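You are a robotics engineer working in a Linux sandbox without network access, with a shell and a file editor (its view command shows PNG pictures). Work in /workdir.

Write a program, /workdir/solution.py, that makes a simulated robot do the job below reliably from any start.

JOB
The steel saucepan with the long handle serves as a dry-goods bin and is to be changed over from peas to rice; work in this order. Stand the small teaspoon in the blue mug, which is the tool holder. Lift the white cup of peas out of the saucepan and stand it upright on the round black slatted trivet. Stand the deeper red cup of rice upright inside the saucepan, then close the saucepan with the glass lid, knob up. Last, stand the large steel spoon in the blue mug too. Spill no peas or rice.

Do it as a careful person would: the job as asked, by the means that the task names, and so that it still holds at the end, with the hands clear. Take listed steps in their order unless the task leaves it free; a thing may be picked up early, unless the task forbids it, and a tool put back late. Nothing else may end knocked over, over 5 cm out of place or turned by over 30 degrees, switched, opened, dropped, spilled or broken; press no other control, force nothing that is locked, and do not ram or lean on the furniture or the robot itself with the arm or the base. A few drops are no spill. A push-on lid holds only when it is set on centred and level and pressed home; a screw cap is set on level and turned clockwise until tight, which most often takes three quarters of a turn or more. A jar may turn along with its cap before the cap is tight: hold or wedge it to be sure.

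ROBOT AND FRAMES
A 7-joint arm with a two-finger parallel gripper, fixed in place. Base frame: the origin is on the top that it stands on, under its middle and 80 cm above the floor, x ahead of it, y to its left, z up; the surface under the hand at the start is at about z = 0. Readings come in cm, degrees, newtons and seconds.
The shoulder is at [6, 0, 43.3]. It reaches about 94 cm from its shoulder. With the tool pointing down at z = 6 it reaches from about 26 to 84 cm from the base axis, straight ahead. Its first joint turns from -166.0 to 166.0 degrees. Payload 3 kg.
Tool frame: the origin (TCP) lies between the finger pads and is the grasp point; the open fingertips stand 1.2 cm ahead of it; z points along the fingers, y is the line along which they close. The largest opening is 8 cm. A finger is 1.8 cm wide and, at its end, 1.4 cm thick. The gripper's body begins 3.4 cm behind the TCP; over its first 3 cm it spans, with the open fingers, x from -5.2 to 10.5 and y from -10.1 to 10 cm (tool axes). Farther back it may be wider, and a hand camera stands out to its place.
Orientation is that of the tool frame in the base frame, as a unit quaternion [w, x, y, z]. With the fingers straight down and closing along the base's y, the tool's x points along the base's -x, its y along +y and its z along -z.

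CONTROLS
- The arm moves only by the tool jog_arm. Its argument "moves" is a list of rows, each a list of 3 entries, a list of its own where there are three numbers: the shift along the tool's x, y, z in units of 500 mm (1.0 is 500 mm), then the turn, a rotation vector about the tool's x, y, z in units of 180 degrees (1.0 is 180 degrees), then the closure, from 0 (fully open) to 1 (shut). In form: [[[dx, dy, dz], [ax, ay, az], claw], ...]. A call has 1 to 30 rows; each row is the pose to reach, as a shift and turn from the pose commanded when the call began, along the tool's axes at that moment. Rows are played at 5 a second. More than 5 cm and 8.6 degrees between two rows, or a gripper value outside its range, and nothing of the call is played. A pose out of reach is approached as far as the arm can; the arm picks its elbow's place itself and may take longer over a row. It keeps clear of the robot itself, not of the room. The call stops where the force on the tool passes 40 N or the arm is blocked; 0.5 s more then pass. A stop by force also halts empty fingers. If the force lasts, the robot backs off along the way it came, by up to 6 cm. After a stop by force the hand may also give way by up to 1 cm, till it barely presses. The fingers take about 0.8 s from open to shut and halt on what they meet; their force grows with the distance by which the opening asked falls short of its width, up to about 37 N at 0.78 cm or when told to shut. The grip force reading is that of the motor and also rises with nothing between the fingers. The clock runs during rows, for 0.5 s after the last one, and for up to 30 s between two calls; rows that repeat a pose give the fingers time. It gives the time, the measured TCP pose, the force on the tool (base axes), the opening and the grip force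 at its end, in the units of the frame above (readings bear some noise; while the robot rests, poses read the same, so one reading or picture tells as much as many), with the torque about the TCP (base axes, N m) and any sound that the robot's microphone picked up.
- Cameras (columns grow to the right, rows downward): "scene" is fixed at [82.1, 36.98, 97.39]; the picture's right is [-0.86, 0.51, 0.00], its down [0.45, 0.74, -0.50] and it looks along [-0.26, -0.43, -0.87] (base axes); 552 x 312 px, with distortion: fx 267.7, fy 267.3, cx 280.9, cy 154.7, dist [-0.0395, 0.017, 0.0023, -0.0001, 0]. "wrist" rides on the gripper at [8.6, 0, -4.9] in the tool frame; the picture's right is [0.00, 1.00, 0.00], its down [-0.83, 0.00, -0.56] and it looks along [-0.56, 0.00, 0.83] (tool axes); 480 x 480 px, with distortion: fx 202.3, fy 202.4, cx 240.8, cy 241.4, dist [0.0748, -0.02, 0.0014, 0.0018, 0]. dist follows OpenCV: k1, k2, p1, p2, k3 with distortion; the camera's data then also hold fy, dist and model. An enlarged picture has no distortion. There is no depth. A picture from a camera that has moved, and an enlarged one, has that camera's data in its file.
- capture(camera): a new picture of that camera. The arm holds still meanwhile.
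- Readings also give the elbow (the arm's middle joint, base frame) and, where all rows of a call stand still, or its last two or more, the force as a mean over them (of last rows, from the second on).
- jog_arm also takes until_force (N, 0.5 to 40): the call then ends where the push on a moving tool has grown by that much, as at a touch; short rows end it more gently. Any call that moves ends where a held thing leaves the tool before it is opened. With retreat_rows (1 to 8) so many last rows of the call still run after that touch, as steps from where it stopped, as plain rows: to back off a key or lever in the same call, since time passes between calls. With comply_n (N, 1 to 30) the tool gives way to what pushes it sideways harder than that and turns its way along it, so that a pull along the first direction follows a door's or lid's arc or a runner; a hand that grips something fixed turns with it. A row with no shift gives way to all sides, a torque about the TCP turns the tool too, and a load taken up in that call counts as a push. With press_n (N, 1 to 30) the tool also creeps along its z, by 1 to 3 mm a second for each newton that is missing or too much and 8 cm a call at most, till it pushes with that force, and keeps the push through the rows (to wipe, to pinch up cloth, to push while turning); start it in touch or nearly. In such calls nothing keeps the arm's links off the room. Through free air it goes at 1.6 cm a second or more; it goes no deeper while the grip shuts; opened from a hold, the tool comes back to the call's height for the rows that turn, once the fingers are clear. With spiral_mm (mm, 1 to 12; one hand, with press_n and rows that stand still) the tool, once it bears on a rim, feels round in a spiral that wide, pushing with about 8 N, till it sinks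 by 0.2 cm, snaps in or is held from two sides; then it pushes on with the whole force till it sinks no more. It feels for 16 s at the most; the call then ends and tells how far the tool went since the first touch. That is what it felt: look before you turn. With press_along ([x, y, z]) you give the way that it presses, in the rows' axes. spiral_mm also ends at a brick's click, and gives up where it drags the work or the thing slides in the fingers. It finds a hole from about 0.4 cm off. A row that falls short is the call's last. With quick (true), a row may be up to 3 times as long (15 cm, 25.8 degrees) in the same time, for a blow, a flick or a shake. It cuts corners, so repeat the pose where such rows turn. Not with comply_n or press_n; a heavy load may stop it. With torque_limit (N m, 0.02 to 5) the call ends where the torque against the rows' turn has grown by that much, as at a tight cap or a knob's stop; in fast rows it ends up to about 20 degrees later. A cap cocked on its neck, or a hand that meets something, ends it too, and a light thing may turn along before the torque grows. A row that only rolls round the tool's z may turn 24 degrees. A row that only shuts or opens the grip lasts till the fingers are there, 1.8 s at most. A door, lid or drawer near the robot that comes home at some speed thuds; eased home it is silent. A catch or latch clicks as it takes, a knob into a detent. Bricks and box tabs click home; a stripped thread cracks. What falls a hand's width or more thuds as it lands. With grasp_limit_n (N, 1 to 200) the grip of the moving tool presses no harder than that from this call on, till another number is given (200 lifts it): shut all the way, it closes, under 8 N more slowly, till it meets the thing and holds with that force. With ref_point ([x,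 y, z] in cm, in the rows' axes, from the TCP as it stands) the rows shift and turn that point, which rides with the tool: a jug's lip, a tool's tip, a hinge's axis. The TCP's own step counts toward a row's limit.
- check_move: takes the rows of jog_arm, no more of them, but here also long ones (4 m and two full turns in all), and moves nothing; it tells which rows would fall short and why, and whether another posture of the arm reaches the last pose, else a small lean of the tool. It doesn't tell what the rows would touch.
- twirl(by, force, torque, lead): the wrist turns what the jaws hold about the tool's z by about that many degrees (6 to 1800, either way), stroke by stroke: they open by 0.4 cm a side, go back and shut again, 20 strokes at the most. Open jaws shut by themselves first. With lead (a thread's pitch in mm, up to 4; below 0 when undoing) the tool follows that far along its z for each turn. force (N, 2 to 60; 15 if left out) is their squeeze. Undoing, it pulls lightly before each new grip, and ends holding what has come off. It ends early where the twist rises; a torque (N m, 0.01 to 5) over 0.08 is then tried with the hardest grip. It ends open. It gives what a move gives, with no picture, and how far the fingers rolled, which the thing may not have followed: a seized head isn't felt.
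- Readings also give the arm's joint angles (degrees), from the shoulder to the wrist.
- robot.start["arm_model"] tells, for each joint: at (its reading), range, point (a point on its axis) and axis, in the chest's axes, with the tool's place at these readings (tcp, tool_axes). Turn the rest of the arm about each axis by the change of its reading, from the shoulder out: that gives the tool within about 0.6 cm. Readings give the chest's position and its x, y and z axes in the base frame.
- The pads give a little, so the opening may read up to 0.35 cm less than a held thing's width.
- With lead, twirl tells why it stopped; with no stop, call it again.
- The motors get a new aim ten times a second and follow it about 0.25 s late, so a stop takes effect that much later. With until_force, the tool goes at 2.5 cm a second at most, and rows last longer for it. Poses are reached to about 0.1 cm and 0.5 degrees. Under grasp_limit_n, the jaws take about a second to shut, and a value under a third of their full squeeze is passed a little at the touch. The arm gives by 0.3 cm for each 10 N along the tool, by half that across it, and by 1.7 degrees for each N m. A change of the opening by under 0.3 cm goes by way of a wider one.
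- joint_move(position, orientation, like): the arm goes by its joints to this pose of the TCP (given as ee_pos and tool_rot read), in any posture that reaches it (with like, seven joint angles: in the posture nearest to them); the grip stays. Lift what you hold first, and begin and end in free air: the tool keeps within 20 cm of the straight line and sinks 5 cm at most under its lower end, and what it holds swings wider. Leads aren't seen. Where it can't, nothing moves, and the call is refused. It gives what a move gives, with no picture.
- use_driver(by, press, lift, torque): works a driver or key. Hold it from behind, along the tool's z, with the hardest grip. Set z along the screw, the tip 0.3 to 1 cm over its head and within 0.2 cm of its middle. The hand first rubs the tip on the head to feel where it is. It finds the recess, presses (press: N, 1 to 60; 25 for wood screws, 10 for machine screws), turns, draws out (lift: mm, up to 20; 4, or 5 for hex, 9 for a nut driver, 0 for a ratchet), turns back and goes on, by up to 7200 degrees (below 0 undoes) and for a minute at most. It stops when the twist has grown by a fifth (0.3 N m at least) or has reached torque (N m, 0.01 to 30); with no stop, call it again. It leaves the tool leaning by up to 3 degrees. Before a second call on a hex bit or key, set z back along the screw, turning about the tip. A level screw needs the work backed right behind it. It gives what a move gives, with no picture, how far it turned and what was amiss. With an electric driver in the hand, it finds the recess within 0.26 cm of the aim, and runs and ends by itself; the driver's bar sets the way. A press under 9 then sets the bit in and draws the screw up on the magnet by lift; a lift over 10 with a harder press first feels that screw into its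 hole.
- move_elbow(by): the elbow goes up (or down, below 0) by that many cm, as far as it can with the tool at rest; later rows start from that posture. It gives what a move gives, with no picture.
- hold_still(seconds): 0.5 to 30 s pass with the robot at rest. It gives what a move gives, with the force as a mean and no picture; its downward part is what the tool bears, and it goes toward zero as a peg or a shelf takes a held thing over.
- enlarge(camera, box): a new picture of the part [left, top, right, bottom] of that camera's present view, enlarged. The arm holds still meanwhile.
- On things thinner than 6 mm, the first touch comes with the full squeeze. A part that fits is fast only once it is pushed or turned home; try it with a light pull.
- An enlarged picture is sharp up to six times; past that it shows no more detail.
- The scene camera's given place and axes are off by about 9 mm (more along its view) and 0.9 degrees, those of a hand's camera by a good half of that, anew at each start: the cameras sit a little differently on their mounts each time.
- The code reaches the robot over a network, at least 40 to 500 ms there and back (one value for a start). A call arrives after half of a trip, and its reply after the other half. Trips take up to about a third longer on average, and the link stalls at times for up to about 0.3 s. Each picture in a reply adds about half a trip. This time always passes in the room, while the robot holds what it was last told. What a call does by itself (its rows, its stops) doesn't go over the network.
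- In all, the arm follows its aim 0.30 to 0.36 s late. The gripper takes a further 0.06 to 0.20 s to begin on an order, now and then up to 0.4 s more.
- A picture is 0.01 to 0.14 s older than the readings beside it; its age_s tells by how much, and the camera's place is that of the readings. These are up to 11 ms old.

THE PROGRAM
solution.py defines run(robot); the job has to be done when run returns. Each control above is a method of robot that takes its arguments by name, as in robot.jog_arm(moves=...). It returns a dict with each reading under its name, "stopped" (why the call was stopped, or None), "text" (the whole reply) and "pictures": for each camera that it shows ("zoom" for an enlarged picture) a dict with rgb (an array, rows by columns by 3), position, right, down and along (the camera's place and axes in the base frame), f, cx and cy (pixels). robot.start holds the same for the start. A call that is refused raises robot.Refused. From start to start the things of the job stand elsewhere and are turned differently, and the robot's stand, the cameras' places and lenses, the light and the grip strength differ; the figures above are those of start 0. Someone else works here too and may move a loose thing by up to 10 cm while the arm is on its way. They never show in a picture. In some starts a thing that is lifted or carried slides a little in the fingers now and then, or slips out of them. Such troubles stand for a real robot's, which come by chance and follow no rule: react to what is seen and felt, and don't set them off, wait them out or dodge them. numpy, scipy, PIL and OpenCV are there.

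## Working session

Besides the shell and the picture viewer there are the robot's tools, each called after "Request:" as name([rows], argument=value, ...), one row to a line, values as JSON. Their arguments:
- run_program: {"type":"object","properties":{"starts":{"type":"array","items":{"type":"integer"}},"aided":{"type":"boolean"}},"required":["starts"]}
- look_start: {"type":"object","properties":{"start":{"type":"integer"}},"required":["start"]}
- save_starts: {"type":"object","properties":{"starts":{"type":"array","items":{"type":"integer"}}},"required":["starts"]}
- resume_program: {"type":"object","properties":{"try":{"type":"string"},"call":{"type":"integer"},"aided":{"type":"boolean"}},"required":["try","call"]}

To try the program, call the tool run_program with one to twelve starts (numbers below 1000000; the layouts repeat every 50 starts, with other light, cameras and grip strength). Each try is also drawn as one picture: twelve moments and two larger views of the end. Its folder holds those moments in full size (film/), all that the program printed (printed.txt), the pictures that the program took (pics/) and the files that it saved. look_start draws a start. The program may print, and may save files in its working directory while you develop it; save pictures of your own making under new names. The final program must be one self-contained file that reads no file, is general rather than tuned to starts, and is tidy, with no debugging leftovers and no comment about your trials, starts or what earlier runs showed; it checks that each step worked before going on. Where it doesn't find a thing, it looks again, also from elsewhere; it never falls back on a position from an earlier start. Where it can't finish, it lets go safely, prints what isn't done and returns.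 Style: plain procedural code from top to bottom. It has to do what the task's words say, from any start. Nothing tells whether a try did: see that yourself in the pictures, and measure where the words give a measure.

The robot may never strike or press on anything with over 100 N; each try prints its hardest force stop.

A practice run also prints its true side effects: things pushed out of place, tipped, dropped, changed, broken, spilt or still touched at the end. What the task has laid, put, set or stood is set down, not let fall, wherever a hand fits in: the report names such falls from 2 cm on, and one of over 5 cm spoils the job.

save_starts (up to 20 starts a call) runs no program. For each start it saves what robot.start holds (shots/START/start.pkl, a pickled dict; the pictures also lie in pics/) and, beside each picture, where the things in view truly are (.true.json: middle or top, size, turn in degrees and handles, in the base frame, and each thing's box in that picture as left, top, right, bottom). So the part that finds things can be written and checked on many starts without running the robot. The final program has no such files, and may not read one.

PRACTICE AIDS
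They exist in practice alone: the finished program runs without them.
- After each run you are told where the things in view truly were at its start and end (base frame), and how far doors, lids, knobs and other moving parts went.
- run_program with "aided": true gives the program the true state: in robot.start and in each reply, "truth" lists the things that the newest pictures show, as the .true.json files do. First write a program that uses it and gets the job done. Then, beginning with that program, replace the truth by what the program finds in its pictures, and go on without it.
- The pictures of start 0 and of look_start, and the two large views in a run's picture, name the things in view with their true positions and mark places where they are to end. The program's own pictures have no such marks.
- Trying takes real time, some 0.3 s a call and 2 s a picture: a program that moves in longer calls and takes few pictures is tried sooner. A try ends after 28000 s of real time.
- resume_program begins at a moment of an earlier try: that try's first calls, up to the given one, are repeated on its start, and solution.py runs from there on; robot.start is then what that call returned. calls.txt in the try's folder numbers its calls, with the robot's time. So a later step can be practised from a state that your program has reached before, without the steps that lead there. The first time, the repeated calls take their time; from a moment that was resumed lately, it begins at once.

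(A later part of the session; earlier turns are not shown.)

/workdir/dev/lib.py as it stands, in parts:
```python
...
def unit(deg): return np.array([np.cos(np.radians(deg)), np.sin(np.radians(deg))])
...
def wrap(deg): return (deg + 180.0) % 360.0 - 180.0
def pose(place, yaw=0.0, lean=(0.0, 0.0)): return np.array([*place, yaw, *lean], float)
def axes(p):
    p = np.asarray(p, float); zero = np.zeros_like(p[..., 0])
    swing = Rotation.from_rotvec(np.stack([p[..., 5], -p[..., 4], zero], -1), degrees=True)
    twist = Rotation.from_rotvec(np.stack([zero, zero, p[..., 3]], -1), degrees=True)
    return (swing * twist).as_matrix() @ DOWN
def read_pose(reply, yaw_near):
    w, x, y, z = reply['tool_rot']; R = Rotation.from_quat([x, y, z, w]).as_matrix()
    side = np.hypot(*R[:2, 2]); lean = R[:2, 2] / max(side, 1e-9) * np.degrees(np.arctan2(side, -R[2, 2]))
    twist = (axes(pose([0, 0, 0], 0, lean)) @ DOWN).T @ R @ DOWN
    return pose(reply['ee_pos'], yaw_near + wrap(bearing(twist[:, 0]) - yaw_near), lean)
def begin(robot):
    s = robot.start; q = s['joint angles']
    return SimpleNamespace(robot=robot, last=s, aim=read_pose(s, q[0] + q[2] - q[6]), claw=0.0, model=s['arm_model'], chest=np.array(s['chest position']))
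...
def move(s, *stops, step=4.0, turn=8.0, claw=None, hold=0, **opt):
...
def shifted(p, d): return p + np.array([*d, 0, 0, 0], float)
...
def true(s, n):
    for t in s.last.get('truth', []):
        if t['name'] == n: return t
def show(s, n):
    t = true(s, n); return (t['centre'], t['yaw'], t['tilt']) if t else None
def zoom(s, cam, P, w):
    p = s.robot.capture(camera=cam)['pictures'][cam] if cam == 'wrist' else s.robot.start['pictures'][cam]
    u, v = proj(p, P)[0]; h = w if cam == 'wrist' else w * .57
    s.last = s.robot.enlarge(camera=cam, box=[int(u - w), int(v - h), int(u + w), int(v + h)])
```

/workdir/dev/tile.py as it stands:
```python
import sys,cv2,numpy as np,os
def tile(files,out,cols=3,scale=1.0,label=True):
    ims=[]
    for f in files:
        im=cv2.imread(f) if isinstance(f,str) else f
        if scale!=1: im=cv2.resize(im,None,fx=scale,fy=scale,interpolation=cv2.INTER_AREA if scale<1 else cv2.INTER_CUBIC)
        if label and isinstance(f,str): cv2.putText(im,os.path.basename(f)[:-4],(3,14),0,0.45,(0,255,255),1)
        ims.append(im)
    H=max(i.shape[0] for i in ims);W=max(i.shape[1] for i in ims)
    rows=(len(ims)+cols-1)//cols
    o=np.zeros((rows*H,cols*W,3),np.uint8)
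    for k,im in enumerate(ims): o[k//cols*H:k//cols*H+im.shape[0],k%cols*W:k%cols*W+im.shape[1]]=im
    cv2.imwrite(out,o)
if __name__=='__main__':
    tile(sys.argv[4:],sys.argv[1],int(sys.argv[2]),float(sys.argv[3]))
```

```bash
cd /workdir; cat dev/lib.py > solution.py; cat >> solution.py <<'EOF'
def hinge(tip,yaw,pitch,lean):
    a=np.radians(pitch);d=unit(yaw)
    h=4.3+14.45*np.sin(a)-4.18*np.cos(a);l=17.7*np.cos(a)+1.28*np.sin(a)
    p=pose([*(np.array(tip)-d*l),h],yaw+180,d*lean)
    p[:3]-=1.08*axes(p)[:,2]
    return p
def run(robot):
    s=begin(robot);s.claw=1;s.aim=read_pose(robot.start,180)
    def rep(t):
        print(t,show(s,'spoon'),show(s,'saucepan lid'),s.last.get('mean force'),np.round(s.last['ee_pos'],1))
    c=np.array(true(s,'saucepan lid')['centre'][:2])
    move(s,hinge([80,c[1]],0,25,35),step=1,hold=2);rep('pre')
    x=c[0]-8.0
    move(s,hinge([x,c[1]],0,25,35),step=0.5,hold=3);rep('in')
    zoom(s,'wrist',[x,c[1],0.5],50)
    zoom(s,'scene',[x,c[1],0.5],46)
    for a in (15,10,6,3):
        move(s,hinge([x,c[1]],0,a,35-(25-a)),step=0.5,turn=2,hold=3);rep(a)
    zoom(s,'wrist',[x,c[1],0.5],50)
    zoom(s,'scene',[x,c[1],0.5],46)
    for k in (1,2,4):
        move(s,hinge([x-k,c[1]],0,3,13),step=0.3,hold=3);rep('pull%d'%k)
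EOF
```

```text
(no output)
```

Request:
resume_program(try="014_start26", call=12, aided=true)

```text
start 26: the program crashed; ended at 48 s after 4 calls; force stops 0; side effects: dessert spoon is still touched; picture: runs/015_start26/film.png
truly, at the start (base frame, cm): teaspoon middle [50.7, 8.1, 0.7], turned 10.0 degrees; mug middle [71.3, -22.6, 4.8], turned 91.0 degrees; cup of peas middle [57.0, -19.0, 4.3], turned 180.0 degrees; trivet middle [25.9, 3.4, 0.9], turned -23.0 degrees; cup of rice middle [39.3, -23.2, 4.3], turned -23.0 degrees; saucepan middle [57.0, -27.3, 4.9], turned -90.0 degrees; saucepan lid middle [91.7, -1.3, 2.9], turned 6.0 degrees; spoon middle [72.2, 2.4, 0.9], turned 74.0 degrees; aluminium pot middle [15.0, -41.5, 18.4], turned -180.0 degrees; left burner knob middle [15.0, -18.9, 5.1], turned to 0.0 degrees (shut 0.0, open 160.0); quail egg middle [12.9, -46.3, 20.3], turned -171.0 degrees; burner cap middle [15.0, -41.5, 10.8], turned 180.0 degrees; pan support middle [13.7, -41.5, 11.0], turned 180.0 degrees; skimmer middle [6.3, -38.5, 24.2], turned 149.0 degrees; pestle middle [45.0, -55.0, 1.9], turned -180.0 degrees
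truly, at the end (base frame, cm): teaspoon middle [50.7, 8.1, 0.7], turned 10.0 degrees; mug middle [71.3, -22.6, 4.8], turned 91.0 degrees; cup of peas middle [57.0, -19.0, 4.3], turned 180.0 degrees; trivet middle [25.9, 3.4, 0.9], turned -23.0 degrees; cup of rice middle [39.3, -23.2, 4.3], turned -23.0 degrees; saucepan middle [57.0, -27.3, 4.9], turned -90.0 degrees; saucepan lid middle [92.0, -1.3, 2.9], turned 6.0 degrees; spoon middle [74.5, -1.3, 4.0], turned 0.0 degrees; garlic bulb middle [88.0, -21.0, 4.4], turned -160.0 degrees; mortar middle [75.0, -38.0, 4.3], turned 180.0 degrees; wooden board middle [98.0, -25.0, 0.9], turned -178.0 degrees; carrot middle [98.0, -31.0, 3.4], turned -172.0 degrees
truly, parts that move: left burner knob turns from 0 (shut) to 160 (open) degrees: 0 at the start, 0 to 0 on the way, 0 at the end
pre ([70.9, -1.3, 3.9], 0.0, 24) ([91.7, -1.3, 2.9], 6.0, 0) [-0.13, -0.22, -0.04] [62.8 -1.2  7.4]
in ([74.5, -1.3, 4.0], 0.0, 25) ([92.0, -1.3, 2.9], 6.0, 0) [-1.09, -0.37, 0.51] [66.4 -1.3  7.6]
Traceback (most recent call last):
  File "solution.py", line 74, in run
    zoom(s,'scene',[x,c[1],0.5],46)
    ~~~~^^^^^^^^^^^^^^^^^^^^^^^^^^^
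  File "solution.py", line 56, in zoom
    p = s.robot.capture(camera=cam)['pictures'][cam] if cam == 'wrist' else s.robot.start['pictures'][cam]
                                                                            ~~~~~~~~~~~~~~~~~~~~~~~~~^^^^^
KeyError: 'scene'
```

```bash
cd /workdir; ls runs/015_start26/pics; sed -i "s/if cam == 'wrist' else s.robot.start\['pictures'\]\[cam\]//" dev/lib.py; grep -n "def zoom" -A4 dev/lib.py
```

```text
023_wrist.json
023_wrist.png
024_zoom.json
024_zoom.png
55:def zoom(s, cam, P, w):
56-    p = s.robot.capture(camera=cam)['pictures'][cam] 
57-    u, v = proj(p, P)[0]; h = w if cam == 'wrist' else w * .57
58-    s.last = s.robot.enlarge(camera=cam, box=[int(u - w), int(v - h), int(u + w), int(v + h)])
```

```bash
cd /workdir; python3 dev/tile.py dev/a.png 2 1.3 runs/015_start26/pics/023_wrist.png runs/015_start26/pics/024_zoom.png
```

```text
(no output)
```

View /workdir/dev/a.png

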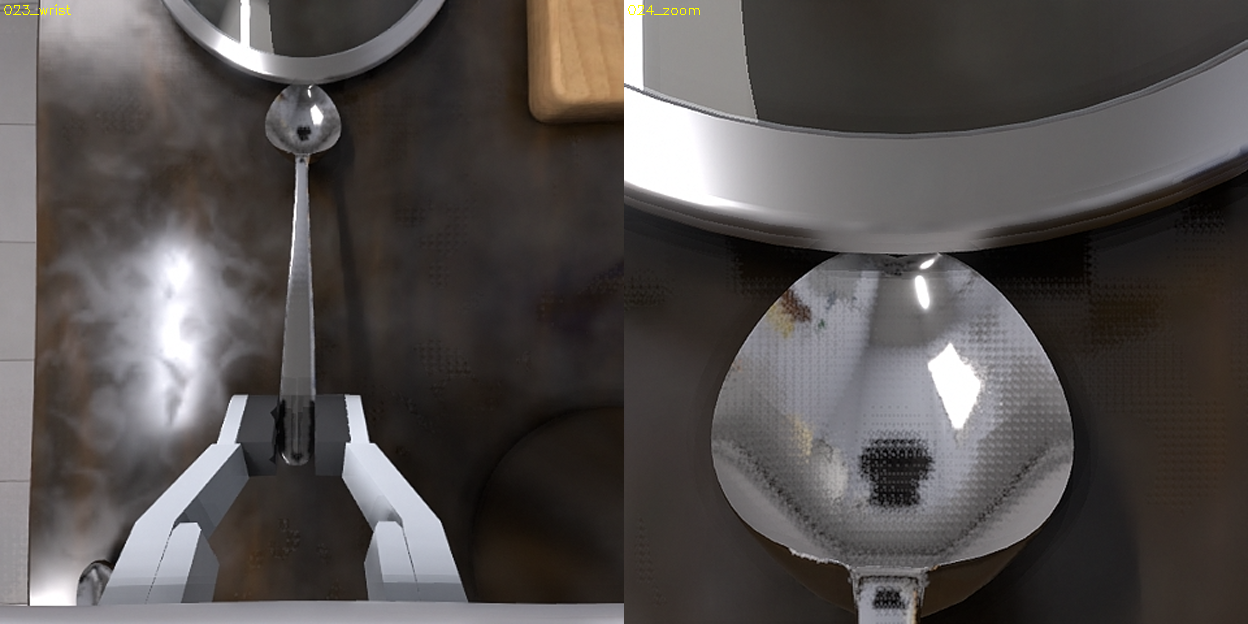

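```bash
cd /workdir; cat dev/lib.py > solution.py; cat >> solution.py <<'EOF'
def hinge(tip,yaw,pitch,lean):
    a=np.radians(pitch);d=unit(yaw)
    h=4.3+14.45*np.sin(a)-4.18*np.cos(a);l=17.7*np.cos(a)+1.28*np.sin(a)
    p=pose([*(np.array(tip)-d*l),h],yaw+180,d*lean)
    p[:3]-=1.08*axes(p)[:,2]
    return p
def run(robot):
    s=begin(robot);s.claw=1;s.aim=read_pose(robot.start,180)
    def rep(t):
        l=true(s,'saucepan lid')
        print(t,show(s,'spoon'),show(s,'saucepan lid'),l and l['foot_top_z'],s.last.get('mean force'),np.round(s.last['ee_pos'],1))
    c=np.array(true(s,'saucepan lid')['centre'][:2])
    move(s,hinge([80,c[1]],0,25,35),step=1,hold=2);rep('pre')
    x=c[0]-8.0
    move(s,hinge([x,c[1]],0,25,35),step=0.5,hold=3);rep('in')
    for a in (20,15,10,6,3):
        move(s,hinge([x,c[1]],0,a,35-(25-a)),step=0.5,turn=2,hold=3);rep(a)
    zoom(s,'wrist',[x,c[1],0.5],50)
    zoom(s,'scene',[x,c[1],0.5],46)
    for k in (1,2,4):
        move(s,hinge([x-k,c[1]],0,3,13),step=0.3,hold=3);rep('pull%d'%k)
EOF
```

```text
(no output)
```

Request:
resume_program(try="014_start26", call=12, aided=true)

```text
start 26: the program crashed; ended at 58 s after 9 calls; force stops 0; side effects: dessert spoon is still touched; picture: runs/016_start26/film.png
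truly, at the start (base frame, cm): teaspoon middle [50.7, 8.1, 0.7], turned 10.0 degrees; mug middle [71.3, -22.6, 4.8], turned 91.0 degrees; cup of peas middle [57.0, -19.0, 4.3], turned 180.0 degrees; trivet middle [25.9, 3.4, 0.9], turned -23.0 degrees; cup of rice middle [39.3, -23.2, 4.3], turned -23.0 degrees; saucepan middle [57.0, -27.3, 4.9], turned -90.0 degrees; saucepan lid middle [91.7, -1.3, 2.9], turned 6.0 degrees; spoon middle [72.2, 2.4, 0.9], turned 74.0 degrees; aluminium pot middle [15.0, -41.5, 18.4], turned -180.0 degrees; left burner knob middle [15.0, -18.9, 5.1], turned to 0.0 degrees (shut 0.0, open 160.0); quail egg middle [12.9, -46.3, 20.3], turned -171.0 degrees; burner cap middle [15.0, -41.5, 10.8], turned 180.0 degrees; pan support middle [13.7, -41.5, 11.0], turned 180.0 degrees; skimmer middle [6.3, -38.5, 24.2], turned 149.0 degrees; pestle middle [45.0, -55.0, 1.9], turned -180.0 degrees
truly, at the end (base frame, cm): teaspoon middle [50.7, 8.1, 0.7], turned 10.0 degrees; mug middle [71.3, -22.6, 4.8], turned 91.0 degrees; cup of peas middle [57.0, -19.0, 4.3], turned 180.0 degrees; cup of rice middle [39.3, -23.2, 4.3], turned -23.0 degrees; saucepan middle [57.0, -27.3, 4.9], turned -90.0 degrees; saucepan lid middle [92.3, -1.3, 2.9], turned 7.0 degrees; spoon middle [74.0, -1.4, 1.3], turned 0.0 degrees; garlic bulb middle [88.0, -21.0, 4.4], turned -160.0 degrees; mortar middle [75.0, -38.0, 4.3], turned 180.0 degrees; wooden board middle [98.0, -25.0, 0.9], turned -178.0 degrees; carrot middle [98.0, -31.0, 3.4], turned -172.0 degrees
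truly, parts that move: left burner knob turns from 0 (shut) to 160 (open) degrees: 0 at the start, 0 to 0 on the way, 0 at the end
pre ([70.9, -1.3, 3.9], 0.0, 24) ([91.7, -1.3, 2.9], 6.0, 0) [0.0, 5.8] [-0.12, -0.28, -0.05] [62.8 -1.2  7.4]
in ([74.5, -1.3, 4.0], 0.0, 25) ([92.0, -1.3, 2.9], 6.0, 0) [0.0, 5.9] [-1.11, -0.37, 0.53] [66.4 -1.3  7.6]
20 ([74.2, -1.3, 3.4], 0.0, 20) ([92.1, -1.3, 3.0], 6.0, 0) [0.0, 5.9] [-1.67, -0.02, 0.82] [66.  -1.4  6.3]
15 ([74.0, -1.4, 2.8], 0.0, 16) ([92.1, -1.3, 3.0], 6.0, 0) [0.0, 6.0] [-1.07, 0.1, 0.7] [65.8 -1.4  5.2]
10 ([73.9, -1.3, 2.2], 0.0, 11) ([92.2, -1.3, 2.9], 7.0, 0) [0.0, 5.8] [-0.81, -0.44, 0.32] [65.7 -1.3  3.8]
6 ([73.9, -1.4, 1.7], 0.0, 8) ([92.3, -1.3, 2.9], 7.0, 0) [0.0, 5.8] [0.21, -0.06, 0.57] [65.6 -1.4  2.8]
3 ([74.0, -1.4, 1.4], 0.0, 5) ([92.3, -1.3, 2.9], 7.0, 0) [0.0, 5.8] [-0.28, -0.33, -0.13] [65.7 -1.4  2. ]
Traceback (most recent call last):
  File "solution.py", line 76, in run
    zoom(s,'wrist',[x,c[1],0.5],50)
    ~~~~^^^^^^^^^^^^^^^^^^^^^^^^^^^
  File "solution.py", line 58, in zoom
    s.last = s.robot.enlarge(camera=cam, box=[int(u - w), int(v - h), int(u + w), int(v + h)])
             ~~~~~~~~~~~~~~~^^^^^^^^^^^^^^^^^^^^^^^^^^^^^^^^^^^^^^^^^^^^^^^^^^^^^^^^^^^^^^^^^^
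Refused: 918 is not a number from 0 to 480
```

```bash
cd /workdir; ls runs/00[2456]*/pics | head -120; python3 - <<'EOF'
import json,numpy as np,glob
for n in range(40):
    T={}
    for f in glob.glob(f'shots/{n}/pics/*.true.json'):
        for t in json.load(open(f))['things']: T[t['name']]=t
    l=T['saucepan lid']['centre'];p=T['cup of peas']['centre']
    d=np.hypot(l[0]-6,l[1])
    if d>94: print(n,round(d,1),l[:2],p[:2],T['saucepan']['yaw'],sorted(set(T)-{'teaspoon','spoon','mug','cup of peas','cup of rice','saucepan','saucepan lid','trivet'}))
EOF
```

```text
runs/002_start1/pics:
000_scene.json
000_scene.png
000_wrist.json
000_wrist.png

runs/004_start1/pics:
000_scene.json
000_scene.png
000_wrist.json
000_wrist.png
001_zoom.json
001_zoom.png
002_zoom.json
002_zoom.png
003_zoom.json
003_zoom.png
004_zoom.json
004_zoom.png
005_zoom.json
005_zoom.png
009_wrist.json
009_wrist.png
011_wrist.json
011_wrist.png
012_zoom.json
012_zoom.png
047_wrist.json
047_wrist.png
050_wrist.json
050_wrist.png
052_wrist.json
052_wrist.png

runs/005_start15/pics:
000_scene.json
000_scene.png
000_wrist.json
000_wrist.png
003_wrist.json
003_wrist.png
006_wrist.json
006_wrist.png
008_wrist.json
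008_wrist.png
010_wrist.json
010_wrist.png
013_wrist.json
013_wrist.png
020_wrist.json
020_wrist.png
024_wrist.json
024_wrist.png
025_zoom.json
025_zoom.png
026_zoom.json
026_zoom.png

runs/006_start2/pics:
000_scene.json
000_scene.png
000_wrist.json
000_wrist.png
003_zoom.json
003_zoom.png
006_zoom.json
006_zoom.png
013_wrist.json
013_wrist.png
016_wrist.json
016_wrist.png
018_wrist.json
018_wrist.png
019_scene.json
019_scene.png
2 113.1 [119.1, -0.5] [77.0, -19.0] -90.0 []
4 100.3 [106.3, 2.9] [67.0, -19.0] -90.0 ['aluminium pot', 'quail egg']
5 109.3 [115.3, 2.8] [67.0, -19.0] -90.0 ['aluminium pot', 'left burner knob', 'quail egg', 'skimmer']
7 96.5 [102.5, 0.3] [62.0, -19.0] -90.0 ['aluminium pot', 'quail egg']
12 105.5 [74.2, 80.5] [60.8, 34.0] -45.0 ['aluminium pot', 'quail egg']
14 108.1 [114.0, 3.3] [77.0, -19.0] -90.0 ['aluminium pot', 'quail egg', 'skimmer']
18 98.9 [104.8, 4.8] [67.0, -19.0] -90.0 ['aluminium pot', 'left burner knob', 'quail egg', 'skimmer']
19 102.9 [108.8, 4.0] [67.0, -19.0] -90.0 []
22 101.6 [107.6, 1.8] [62.0, -19.0] -90.0 []
25 104.3 [76.4, 76.9] [53.7, 26.9] -45.0 ['aluminium pot', 'quail egg']
27 110.6 [116.6, 3.2] [77.0, -19.0] -90.0 ['aluminium pot', 'quail egg', 'skimmer']
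28 110.2 [116.2, 1.8] [77.0, -19.0] -90.0 []
31 107.6 [113.5, 4.3] [67.0, -19.0] -90.0 ['aluminium pot', 'quail egg']
32 104.0 [109.9, 5.2] [57.0, -19.0] -90.0 []
33 107.4 [113.4, 2.0] [62.0, -19.0] -90.0 ['aluminium pot', 'left burner knob', 'quail egg', 'skimmer']
36 96.5 [102.5, 2.8] [67.0, -19.0] -90.0 []
37 110.8 [116.8, 0.0] [77.0, -19.0] -90.0 ['left burner knob']
```

```bash
cd /workdir; python3 dev/tile.py dev/a.png 3 1.2 runs/006_start2/pics/013_wrist.png runs/006_start2/pics/016_wrist.png runs/006_start2/pics/018_wrist.png runs/006_start2/pics/019_scene.png runs/006_start2/pics/003_zoom.png runs/006_start2/pics/006_zoom.png; cat runs/006_start2/printed.txt | head -40
```

```text
STOP None [-17. -26.  30.] time_s: 22.3
ee_pos: [-17.05, -27.13, 34.78]
tool_rot: [-0.071, 0.705, 0.702, 0.07]
contact_force: [-0.1, 0.1, -0.5]
ft_torque: [-0.01, -0.03, -0.03]
grip_width: 8.0
finger_force: 0.0
joint angles: [-37.3, -97.2, -67.5, 144.9, -71.3, 119.6, 20.5]
elbow: [-23.78, 13.26, 42.53]
out of reach, approached as far as the arm can: row 3 (row 3: the arm would meet the robot's body; short by 1.0 cm and 0.0 degrees)
joints allow a turn about the tool's z of: [0.0, -230.0]
chest position: [-0.03, -0.0, 43.3]
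chest axes: [[1.0, 0.0, 0.0], [0.0, 1.0, 0.0], [0.0, 0.0, 1.0]]
time_s: 22.3
ee_pos: [-17.05, -27.13, 34.78]
tool_rot: [-0.071, 0.705, 0.702, 0.07]
contact_force: [-0.1, 0.1, -0.5]
ft_torque: [-0.01, -0.03, -0.03]
grip_width: 8.0
finger_force: 0.0
joint angles: [-37.3, -97.2, -67.5, 144.9, -71.3, 119.6, 20.5]
elbow: [-23.78, 13.26, 42.53]
out of reach, approached as far as the arm can: row 3 (row 3: the arm would meet the robot's body; short by 1.0 cm and 0.0 degrees)
joints allow a turn about the tool's z of: [0.0, -230.0]
chest position: [-0.03, -0.0, 43.3]
chest axes: [[1.0, 0.0, 0.0], [0.0, 1.0, 0.0], [0.0, 0.0, 1.0]]
teaspoon [85.3, 1.9, 0.7] [14.0, 2.9, 1.4] 6.0 0 [0.0, 1.4] [[83.4, 1.7, 0.7]]
mug [92.5, -19.9, 4.8] [11.6, 7.8, 9.5] -86.0 0 [0.0, 9.5] [[92.9, -25.3, 5.6]]
cup of peas [77.0, -19.0, 4.3] [9.6, 9.4, 7.5] 180.0 0 [0.5, 8.0] None
trivet [45.6, 5.2, 0.9] [18.0, 18.0, 1.8] 26.0 0 [0.0, 1.8] None
cup of rice [60.0, -20.8, 4.3] [9.0, 8.8, 8.5] -166.0 0 [0.0, 8.5] None
saucepan [77.0, -27.4, 4.9] [34.4, 17.8, 9.7] -90.0 0 [0.0, 9.7] [[77.0, -38.3, 8.5]]
saucepan lid [119.1, -0.5, 2.9] [18.0, 18.0, 5.8] 90.0 0 [0.0, 5.8] [[119.1, -0.5, 5.2]]
spoon [80.0, -6.5, 0.9] [18.9, 3.9, 1.8] 2.0 0 [0.0, 1.8] [[77.4, -6.6, 0.8]]
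lid [-25.0, -16.0, 13.1] [2.7, 2.7, 1.1] 170.0 0 [12.6, 13.7] None
burner cap [-1.8, -41.5, 10.8] [8.6, 8.6, 1.2] 180.0 0 [10.2, 11.4] None
pan support [-2.8, -42.2, 11.0] [25.4, 26.7, 3.5] -144.0 0 [9.3, 12.8] None
single cream carton [-25.0, -16.0, 6.7] [5.7, 5.7, 13.3] 170.0 0 [0.0, 13.3] None
right burner knob [-1.8, -18.9, 5.1]  None None None [[-1.8, -18.1, 5.1]]
wooden spatula [-25.0, -36.0, 0.6] [29.7, 5.7, 1.1] -92.0 0 [0.0, 1.1] [[-24.8, -29.9, 0.6]]
```

View /workdir/dev/a.png

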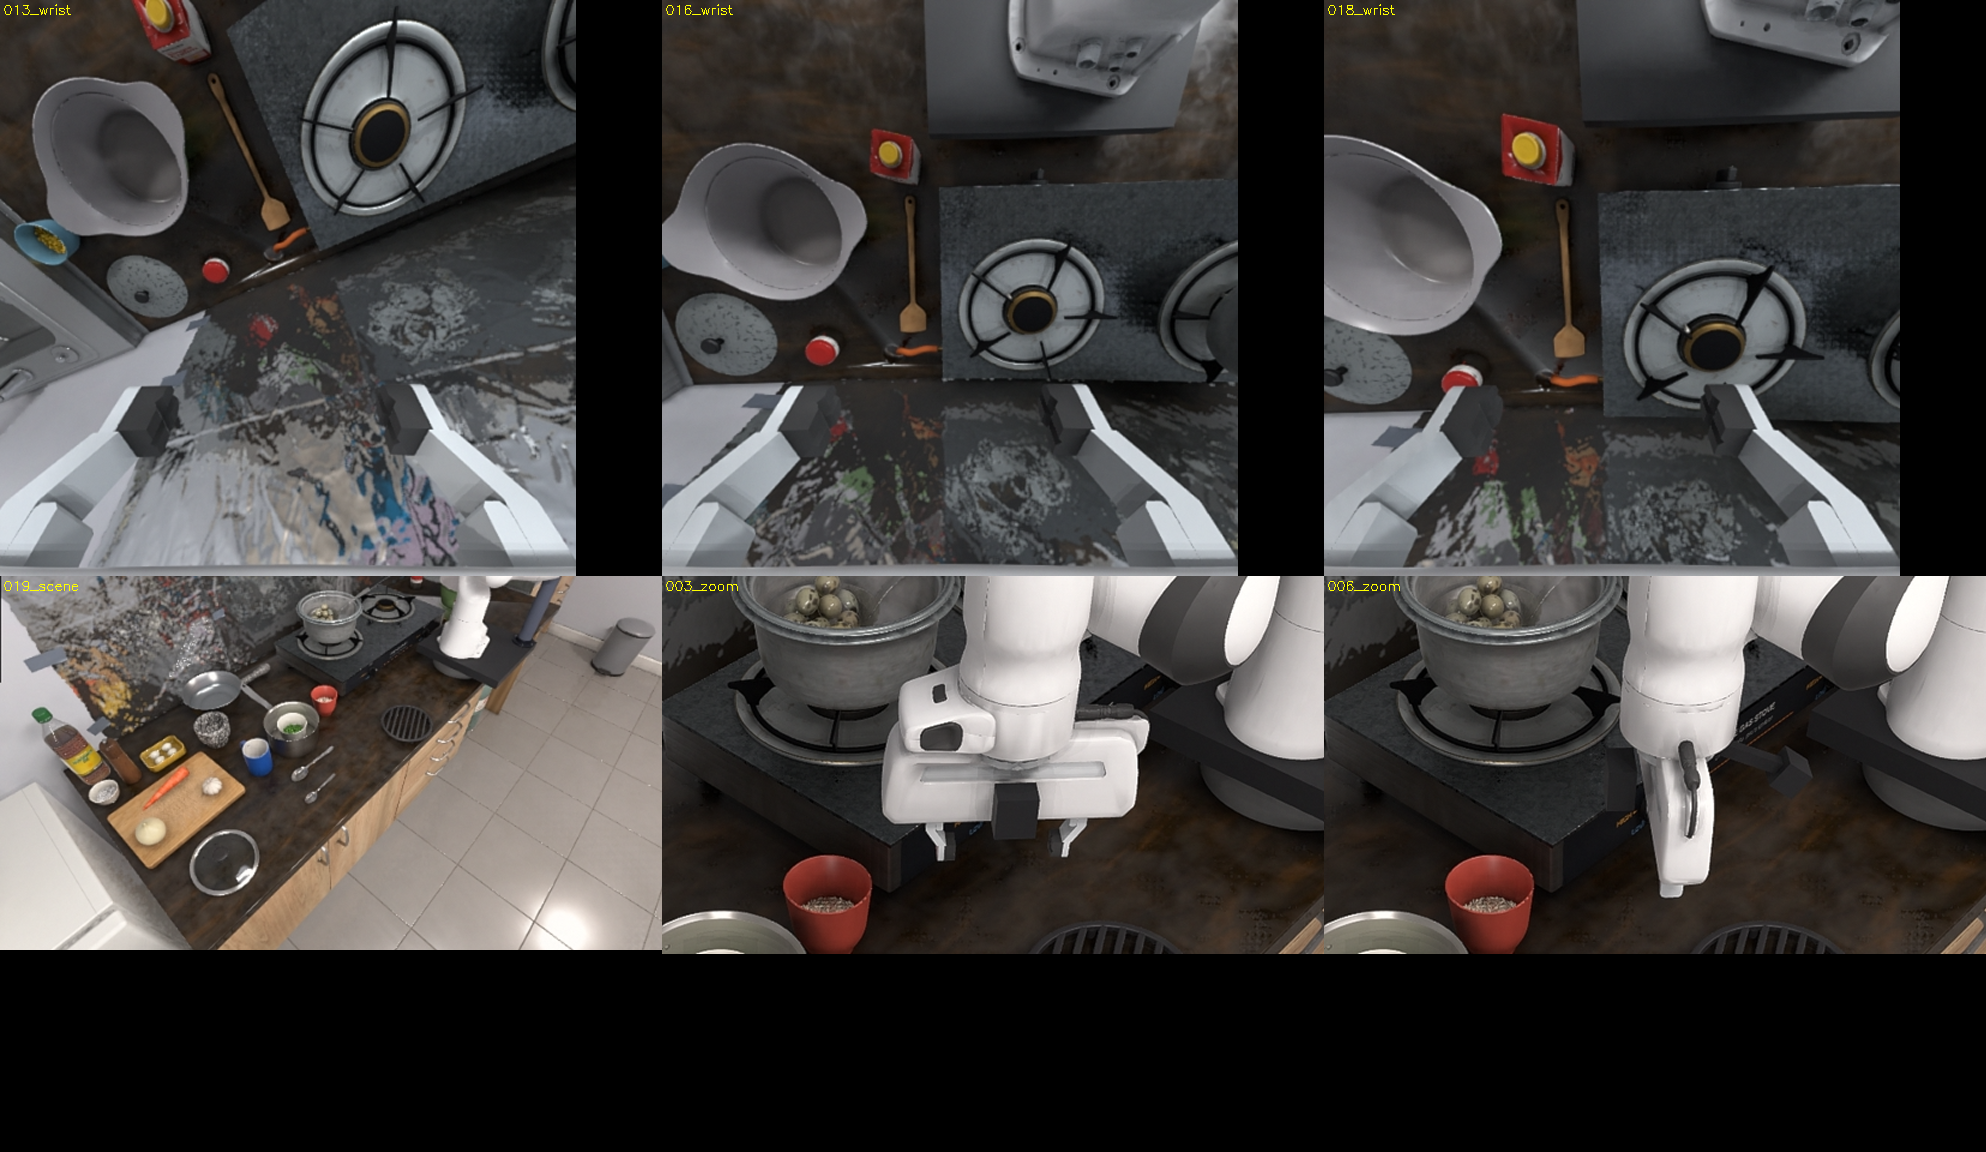

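```bash
cd /workdir
cat dev/lib.py > solution.py; cat >> solution.py <<'EOF'
def hinge(tip,yaw,pitch,lean):
    a=np.radians(pitch);d=unit(yaw)
    h=4.3+14.45*np.sin(a)-4.18*np.cos(a);l=17.7*np.cos(a)+1.28*np.sin(a)
    p=pose([*(np.array(tip)-d*l),h],yaw+180,d*lean)
    p[:3]-=1.08*axes(p)[:,2]
    return p
def run(robot):
    s=begin(robot);s.claw=1;s.aim=read_pose(robot.start,180)
    def rep(t):
        l=true(s,'saucepan lid');p=true(s,'spoon');a=np.radians(p['tilt'])
        tip=p['centre'][0]+9.45*np.cos(a)+.5*np.sin(a)
        print(t,'pitch',p['tilt'],'r %.2f'%(l['centre'][0]-tip),l['centre'],l['tilt'],l['foot_top_z'],s.last.get('mean force'))
        return np.array(l['centre'][:2])
    c=rep('0')
    H=lambda x,a:hinge([x,c[1]],0,a,10+a)
    move(s,H(80,35),step=1,hold=2)
    x=c[0]-7.9
    move(s,H(x,35),step=0.5,hold=3);rep('in')
    for a in (28,22,17,13):
        x+=0.15
        move(s,H(x,a),step=0.5,turn=3,hold=2);rep(a)
    for k in (.5,1,2):
        move(s,H(x-k,13),step=0.2,hold=2);c=rep('pull%.1f'%k)
    move(s,H(c[0]-12,32),step=1,hold=2);c=rep('back')
    x=c[0]-5
    move(s,H(x,32),step=15,hold=3,quick=True);rep('jab')
    zoom(s,'scene',[x,c[1],0.5],46)
    for a in (22,13,6):
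        move(s,H(x,a),step=0.5,turn=3,hold=2);rep(a)
    for k in (1,2,4,6):
        move(s,H(x-k,6),step=0.3,hold=2);rep('pull%.1f'%k)
EOF
```

```text
(no output)
```

Request:
resume_program(try="014_start26", call=12, aided=true)

```text
start 26: the program ran to its end; ended at 85 s after 20 calls; force stops 0; side effects: dessert spoon is still touched; picture: runs/017_start26/film.png
truly, at the start (base frame, cm): teaspoon middle [50.7, 8.1, 0.7], turned 10.0 degrees; mug middle [71.3, -22.6, 4.8], turned 91.0 degrees; cup of peas middle [57.0, -19.0, 4.3], turned 180.0 degrees; trivet middle [25.9, 3.4, 0.9], turned -23.0 degrees; cup of rice middle [39.3, -23.2, 4.3], turned -23.0 degrees; saucepan middle [57.0, -27.3, 4.9], turned -90.0 degrees; saucepan lid middle [91.7, -1.3, 2.9], turned 6.0 degrees; spoon middle [72.2, 2.4, 0.9], turned 74.0 degrees; aluminium pot middle [15.0, -41.5, 18.4], turned -180.0 degrees; left burner knob middle [15.0, -18.9, 5.1], turned to 0.0 degrees (shut 0.0, open 160.0); quail egg middle [12.9, -46.3, 20.3], turned -171.0 degrees; burner cap middle [15.0, -41.5, 10.8], turned 180.0 degrees; pan support middle [13.7, -41.5, 11.0], turned 180.0 degrees; skimmer middle [6.3, -38.5, 24.2], turned 149.0 degrees; pestle middle [45.0, -55.0, 1.9], turned -180.0 degrees
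truly, at the end (base frame, cm): teaspoon middle [50.7, 8.1, 0.7], turned 10.0 degrees; mug middle [71.3, -22.6, 4.8], turned 91.0 degrees; cup of peas middle [56.3, -19.6, 4.3], turned -176.0 degrees; cup of rice middle [39.3, -23.2, 4.3], turned -23.0 degrees; saucepan middle [56.8, -28.0, 4.9], turned -86.0 degrees; saucepan lid middle [91.7, -1.3, 2.9], turned 7.0 degrees; spoon middle [70.9, -1.4, 2.5], turned 0.0 degrees; garlic bulb middle [88.0, -21.0, 4.4], turned -160.0 degrees; mortar middle [75.0, -38.0, 4.3], turned 180.0 degrees; wooden board middle [98.0, -25.0, 0.9], turned -178.0 degrees; carrot middle [98.0, -31.0, 3.4], turned -172.0 degrees
truly, parts that move: left burner knob turns from 0 (shut) to 160 (open) degrees: 0 at the start, 0 to 0 on the way, 0 at the end
0 pitch 24 r 13.96 [91.7, -1.3, 2.9] 0 [0.0, 5.8] [0.11, -0.07, -0.25]
in pitch 15 r 6.14 [91.7, -1.3, 2.9] 0 [0.0, 5.8] [0.04, -0.03, -0.01]
28 pitch 21 r 7.40 [91.7, -1.3, 2.9] 0 [0.0, 5.8] [-0.14, -0.03, -0.62]
22 pitch 18 r 7.66 [91.7, -1.3, 2.9] 0 [0.0, 5.8] [0.15, -0.21, 0.19]
17 pitch 14 r 7.61 [91.7, -1.3, 2.9] 0 [0.0, 5.8] [-0.16, -0.2, 0.3]
13 pitch 10 r 7.61 [91.7, -1.3, 2.9] 0 [0.0, 5.8] [0.03, -0.1, 0.66]
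pull0.5 pitch 10 r 8.21 [91.7, -1.3, 2.9] 0 [0.0, 5.8] [-0.02, -0.1, -0.81]
pull1.0 pitch 10 r 8.61 [91.7, -1.3, 2.9] 0 [0.0, 5.8] [-0.04, 0.11, -0.47]
pull2.0 pitch 10 r 9.61 [91.7, -1.3, 2.9] 0 [0.0, 5.8] [-0.12, 0.95, -0.13]
back pitch 9 r 10.69 [91.7, -1.3, 2.9] 0 [0.0, 5.8] [0.02, -0.26, -0.26]
jab pitch 9 r 4.09 [91.7, -1.3, 2.9] 0 [0.0, 5.8] [0.87, -0.05, -0.62]
22 pitch 2 r 4.64 [91.7, -1.3, 2.9] 0 [0.0, 5.8] [-0.33, 0.21, -0.4]
13 pitch 8 r 5.27 [91.7, -1.3, 2.9] 0 [0.0, 5.8] [-0.27, -0.07, 0.37]
6 pitch 2 r 5.44 [91.7, -1.3, 2.9] 0 [0.0, 5.8] [-0.75, -0.51, 0.21]
pull1.0 pitch 3 r 6.44 [91.7, -1.3, 2.9] 0 [0.0, 5.8] [-0.05, -0.12, -0.48]
pull2.0 pitch 3 r 7.24 [91.7, -1.3, 2.9] 0 [0.0, 5.8] [-0.28, -0.17, -0.39]
pull4.0 pitch 3 r 9.54 [91.7, -1.3, 2.9] 0 [0.0, 5.8] [-0.46, 0.3, -0.56]
pull6.0 pitch 3 r 11.34 [91.7, -1.3, 2.9] 0 [0.0, 5.8] [-0.18, 0.61, -0.5]
```

View /workdir/runs/017_start26/film.png

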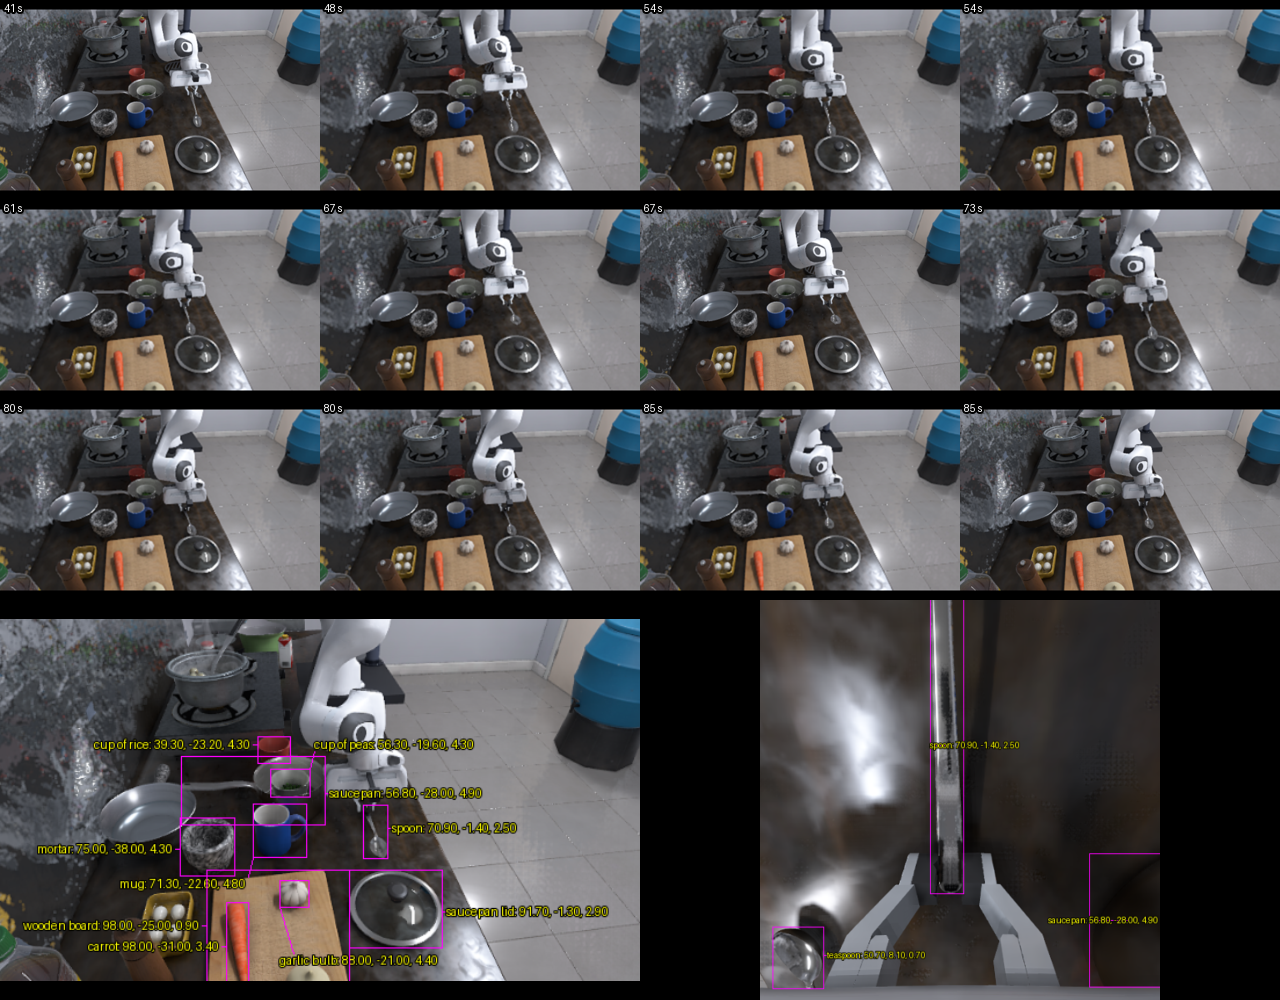

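```bash
cd /workdir; cat > dev/truth.py <<'EOF'
import json,numpy as np,glob
def truth(n):
    T={}
    for f in glob.glob(f'/workdir/shots/{n}/pics/*.true.json'):
        for t in json.load(open(f))['things']: T[t['name']]=t
    return T
if __name__=='__main__':
  for n in range(40):
    T=truth(n);l=T['saucepan lid']['centre'];d=np.hypot(l[0]-6,l[1])
    f=lambda k:'%5.1f %5.1f %4d'%(*T[k]['centre'][:2],T[k]['yaw']) if k in T else '-'
    print('%2d d%5.1f'%(n,d),'lid',f('saucepan lid')[:11],'|pan',f('cup of peas')[:4],'|sp',f('spoon'),'|ts',f('teaspoon'),'|mug',f('mug'),'|rice',f('cup of rice')[:11],'|tr',f('trivet')[:11])
EOF
python3 dev/truth.py
```

```text
 0 d 85.2 lid  91.0   5.1 |pan  67. |sp  65.5   7.0  106 |ts  70.4  -6.0   -3 |mug  83.8 -22.1 -116 |rice  49.4 -23.4 |tr  28.8   2.9
 1 d 84.8 lid  90.8   0.3 |pan  57. |sp  59.3   4.5  143 |ts  76.0   4.2  -95 |mug  75.0 -22.8  -90 |rice  40.6 -30.6 |tr  28.5   0.3
 2 d113.1 lid 119.1  -0.5 |pan  77. |sp  80.0  -6.5    2 |ts  85.3   1.9    6 |mug  92.5 -19.9  -86 |rice  60.0 -20.8 |tr  45.6   5.2
 3 d 90.3 lid  96.3   1.9 |pan  62. |sp  61.3   2.1  -75 |ts  74.0   3.0  180 |mug  80.0 -22.8  -90 |rice  44.2 -11.2 |tr  25.9   2.2
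 4 d100.3 lid 106.3   2.9 |pan  67. |sp  57.8   5.1   73 |ts  70.7   9.7  -37 |mug  85.0 -22.8  -90 |rice  51.0 -13.0 |tr  33.6   0.1
 5 d109.3 lid 115.3   2.8 |pan  67. |sp  69.7  -0.1  180 |ts  84.1   4.9   88 |mug  85.0 -22.8  -90 |rice  49.4 -26.3 |tr  33.8  -7.7
 6 d 92.1 lid  98.1   0.8 |pan  57. |sp  66.1  -5.4   -5 |ts  60.9   8.6   43 |mug  75.7 -19.5  -87 |rice  41.6 -18.1 |tr  26.7   0.7
 7 d 96.5 lid 102.5   0.3 |pan  62. |sp  64.7  -0.1  180 |ts  70.3   9.3 -149 |mug  77.5 -21.0 -103 |rice  45.2 -20.5 |tr  27.1   7.4
 8 d 87.5 lid  93.5   0.9 |pan  57. |sp  51.5  -1.4  -21 |ts  73.3  -1.5   92 |mug  73.2 -19.3  -73 |rice  41.3 -26.4 |tr  29.6   1.5
 9 d 83.3 lid  89.3   1.6 |pan  57. |sp  55.2   2.9   78 |ts  69.3   5.9   62 |mug  75.0 -22.8  -90 |rice  39.3 -18.4 |tr  40.0   3.0
10 d 93.2 lid  99.1   5.1 |pan  52. |sp  60.1  -4.8   11 |ts  81.6  -0.4 -116 |mug  68.0 -22.0   93 |rice  34.4 -20.6 |tr  26.8   1.4
11 d 81.6 lid  87.5   4.6 |pan  47. |sp  49.7   0.0 -180 |ts  65.8  -1.1  -92 |mug  65.0 -22.8  -90 |rice  31.0 -13.0 |tr  30.0   3.0
12 d105.5 lid  74.2  80.5 |pan  60. |sp  57.5  50.4   43 |ts  53.7  58.0 -135 |mug  76.2  44.0  -45 |rice  50.1  19.8 |tr  15.7  22.9
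13 d 90.6 lid  96.5   4.0 |pan  57. |sp  56.9   3.4  -50 |ts  79.3   5.7   79 |mug  75.0 -22.8  -90 |rice  41.7 -33.6 |tr  26.2   2.5
14 d108.1 lid 114.0   3.3 |pan  77. |sp  69.3   4.2 -125 |ts  82.1   0.0  -79 |mug  92.3 -25.1  -92 |rice  59.5 -21.8 |tr  40.1   2.4
15 d 79.5 lid  85.4   3.1 |pan  47. |sp  56.6   9.0   -7 |ts  54.9   0.2   -4 |mug  64.0 -19.5   83 |rice  29.4 -23.8 |tr  26.8   6.0
16 d 88.4 lid  94.4   1.0 |pan  62. |sp  70.6  -3.6  -12 |ts  65.9   4.9  -11 |mug  80.0 -22.8  -90 |rice  46.5 -16.4 |tr  41.6   3.0
17 d 79.2 lid  85.2   1.5 |pan  47. |sp  49.7  -0.1  180 |ts  56.6  11.9    9 |mug  63.4 -18.3  -93 |rice  30.5 -24.8 |tr  25.7   5.3
18 d 98.9 lid 104.8   4.8 |pan  67. |sp  70.4  -2.6  -21 |ts  78.6   8.7 -167 |mug  85.0 -22.8  -90 |rice  51.0 -13.0 |tr  29.4   4.8
19 d102.9 lid 108.8   4.0 |pan  67. |sp  65.2   4.8  105 |ts  79.7  -3.5  -10 |mug  85.2 -21.4   94 |rice  51.2 -19.7 |tr  31.4   2.0
20 d 84.4 lid  90.4  -0.7 |pan  57. |sp  55.0   4.9   42 |ts  73.5  -0.8   86 |mug  75.0 -22.8  -90 |rice  41.2 -26.8 |tr  31.6   5.9
21 d 87.9 lid  93.8   3.6 |pan  57. |sp  64.3   9.8  176 |ts  69.0   3.0  180 |mug  72.3 -16.6   98 |rice  40.4 -16.1 |tr  34.9   3.7
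22 d101.6 lid 107.6   1.8 |pan  62. |sp  82.4  -4.4  163 |ts  65.3   9.7 -142 |mug  80.0 -22.8  -90 |rice  46.0 -26.0 |tr  24.9   5.4
23 d 87.5 lid  93.5   1.6 |pan  57. |sp  53.0   4.1   48 |ts  77.5   3.3   91 |mug  73.6 -20.0   80 |rice  41.0 -13.0 |tr  29.4   5.7
24 d 83.3 lid  89.2   3.8 |pan  47. |sp  50.8  -2.5   24 |ts  55.7   7.4  176 |mug  63.6 -22.0   97 |rice  30.1 -31.4 |tr  24.1   5.0
25 d104.3 lid  76.4  76.9 |pan  53. |sp  39.0  42.4  140 |ts  64.8  53.9   61 |mug  67.3  36.1 -134 |rice  38.2  19.8 |tr  21.7  29.2
26 d 85.7 lid  91.7  -1.3 |pan  57. |sp  72.2   2.4   74 |ts  50.7   8.1   10 |mug  71.3 -22.6   91 |rice  39.3 -23.2 |tr  25.9   3.4
27 d110.6 lid 116.6   3.2 |pan  77. |sp  79.7  -0.1  180 |ts  86.8   5.8  171 |mug  93.5 -19.2    3 |rice  62.1 -14.4 |tr  38.7   2.1
28 d110.2 lid 116.2   1.8 |pan  77. |sp  79.7  -0.1  180 |ts  89.0   3.0  180 |mug  91.5 -10.7   85 |rice  61.1 -30.8 |tr  42.8  -7.1
29 d 89.6 lid  95.6   1.2 |pan  57. |sp  56.3   5.1  -98 |ts  75.2   4.6   91 |mug  74.8 -16.1   87 |rice  41.0 -13.0 |tr  32.4   5.1
30 d 86.7 lid  92.7   0.6 |pan  47. |sp  53.3  -4.4  -15 |ts  75.0   4.3  -30 |mug  62.9 -22.8 -180 |rice  29.7 -18.1 |tr  25.4   4.5
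31 d107.6 lid 113.5   4.3 |pan  67. |sp  68.1  -3.6    7 |ts  79.0   3.0  180 |mug  85.0 -22.8  -90 |rice  49.4 -16.9 |tr  33.0   1.5
32 d104.0 lid 109.9   5.2 |pan  57. |sp  53.6   4.6  -89 |ts  82.1   3.3    1 |mug  74.2 -16.2 -109 |rice  40.5 -16.2 |tr  36.0   4.1
33 d107.4 lid 113.4   2.0 |pan  62. |sp  68.1  -5.3    2 |ts  63.2   3.4    7 |mug  79.0 -19.8  -71 |rice  46.0 -13.0 |tr  30.6   3.9
34 d 90.9 lid  96.9   1.9 |pan  62. |sp  60.8   5.8   95 |ts  74.1   5.2   85 |mug  80.0 -22.8  -90 |rice  45.8 -11.5 |tr  26.8   4.9
35 d 91.9 lid  97.9   0.4 |pan  57. |sp  59.7  -0.1  180 |ts  57.3   7.7  157 |mug  74.2 -19.4  -82 |rice  41.2 -20.3 |tr  27.0   4.2
36 d 96.5 lid 102.5   2.8 |pan  67. |sp  55.9   2.3 -119 |ts  75.7   9.8 -158 |mug  85.0 -22.8  -90 |rice  49.9 -24.4 |tr  26.8   1.6
37 d110.8 lid 116.8   0.0 |pan  77. |sp  79.7  -0.1  180 |ts  81.8  10.2  -18 |mug  93.4 -11.4   68 |rice  61.0 -13.0 |tr  50.4   4.9
38 d 87.9 lid  93.8   5.0 |pan  57. |sp  54.5   7.7   25 |ts  73.0   7.2   98 |mug  73.6 -21.5   -3 |rice  39.3 -29.9 |tr  26.4  -5.1
39 d 85.6 lid  91.5   3.0 |pan  62. |sp  52.8   2.9  -72 |ts  70.1  11.6    2 |mug  79.3 -24.1  -84 |rice  44.7 -21.7 |tr  26.5  -0.6
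```

```bash
cd /workdir; cat dev/lib.py > solution.py; cat >> solution.py <<'EOF'
def hinge(tip,yaw,pitch,lean):
    a=np.radians(pitch);d=unit(yaw)
    h=4.3+14.45*np.sin(a)-4.18*np.cos(a);l=17.7*np.cos(a)+1.28*np.sin(a)
    p=pose([*(np.array(tip)-d*l),h],yaw+180,d*lean)
    p[:3]-=1.08*axes(p)[:,2]
    return p
def run(robot):
    s=begin(robot)
    move(s,pose([55,5,32]))
    name,L,e,F='spoon',18.9,1.2,1.5
    t=true(s,name);c=np.array(t['centre'][:2]);d=unit(t['yaw']);yaw=wrap(t['yaw']+180-45)+45
    g=c-d*(L/2-e)
    move(s,pose([*g,12],yaw),claw=0.6,grasp_limit_n=200);move(s,pose([*g,2.0],yaw))
    move(s,pose([*g,0.5],yaw),step=0.15,until_force=2)
    move(s,claw=1,hold=8,grasp_limit_n=F)
    r=L-e-1.0;a0=s.aim.copy()
    arc=[shifted(a0,[*(d*r*(1-np.cos(a))),r*np.sin(a)]) for a in np.radians(np.arange(5,86,5))]
    move(s,*arc,shifted(arc[-1],[0,0,4.5]),step=0.8,hold=3)
    move(s,hold=4,grasp_limit_n=8)
    print(move(s,pose([74,3,23],180,[0,0]),turn=6),show(s,name),s.last['joint angles'])
    tip=[92,3]
    print(move(s,pose([80,3,23],180,[20,0]),pose([88,3,21],180,[40,0]),hinge(tip,0,65,40),*[hinge(tip,0,a,45) for a in (55,45,35)],step=1.5),show(s,name))
    move(s,hold=4,grasp_limit_n=200)
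    print(s.last['text'])
    s.last=robot.capture(camera='scene');print(show(s,name),show(s,'saucepan lid'),s.aim)
    move(s,hold=1)
EOF
```

```text
(no output)
```

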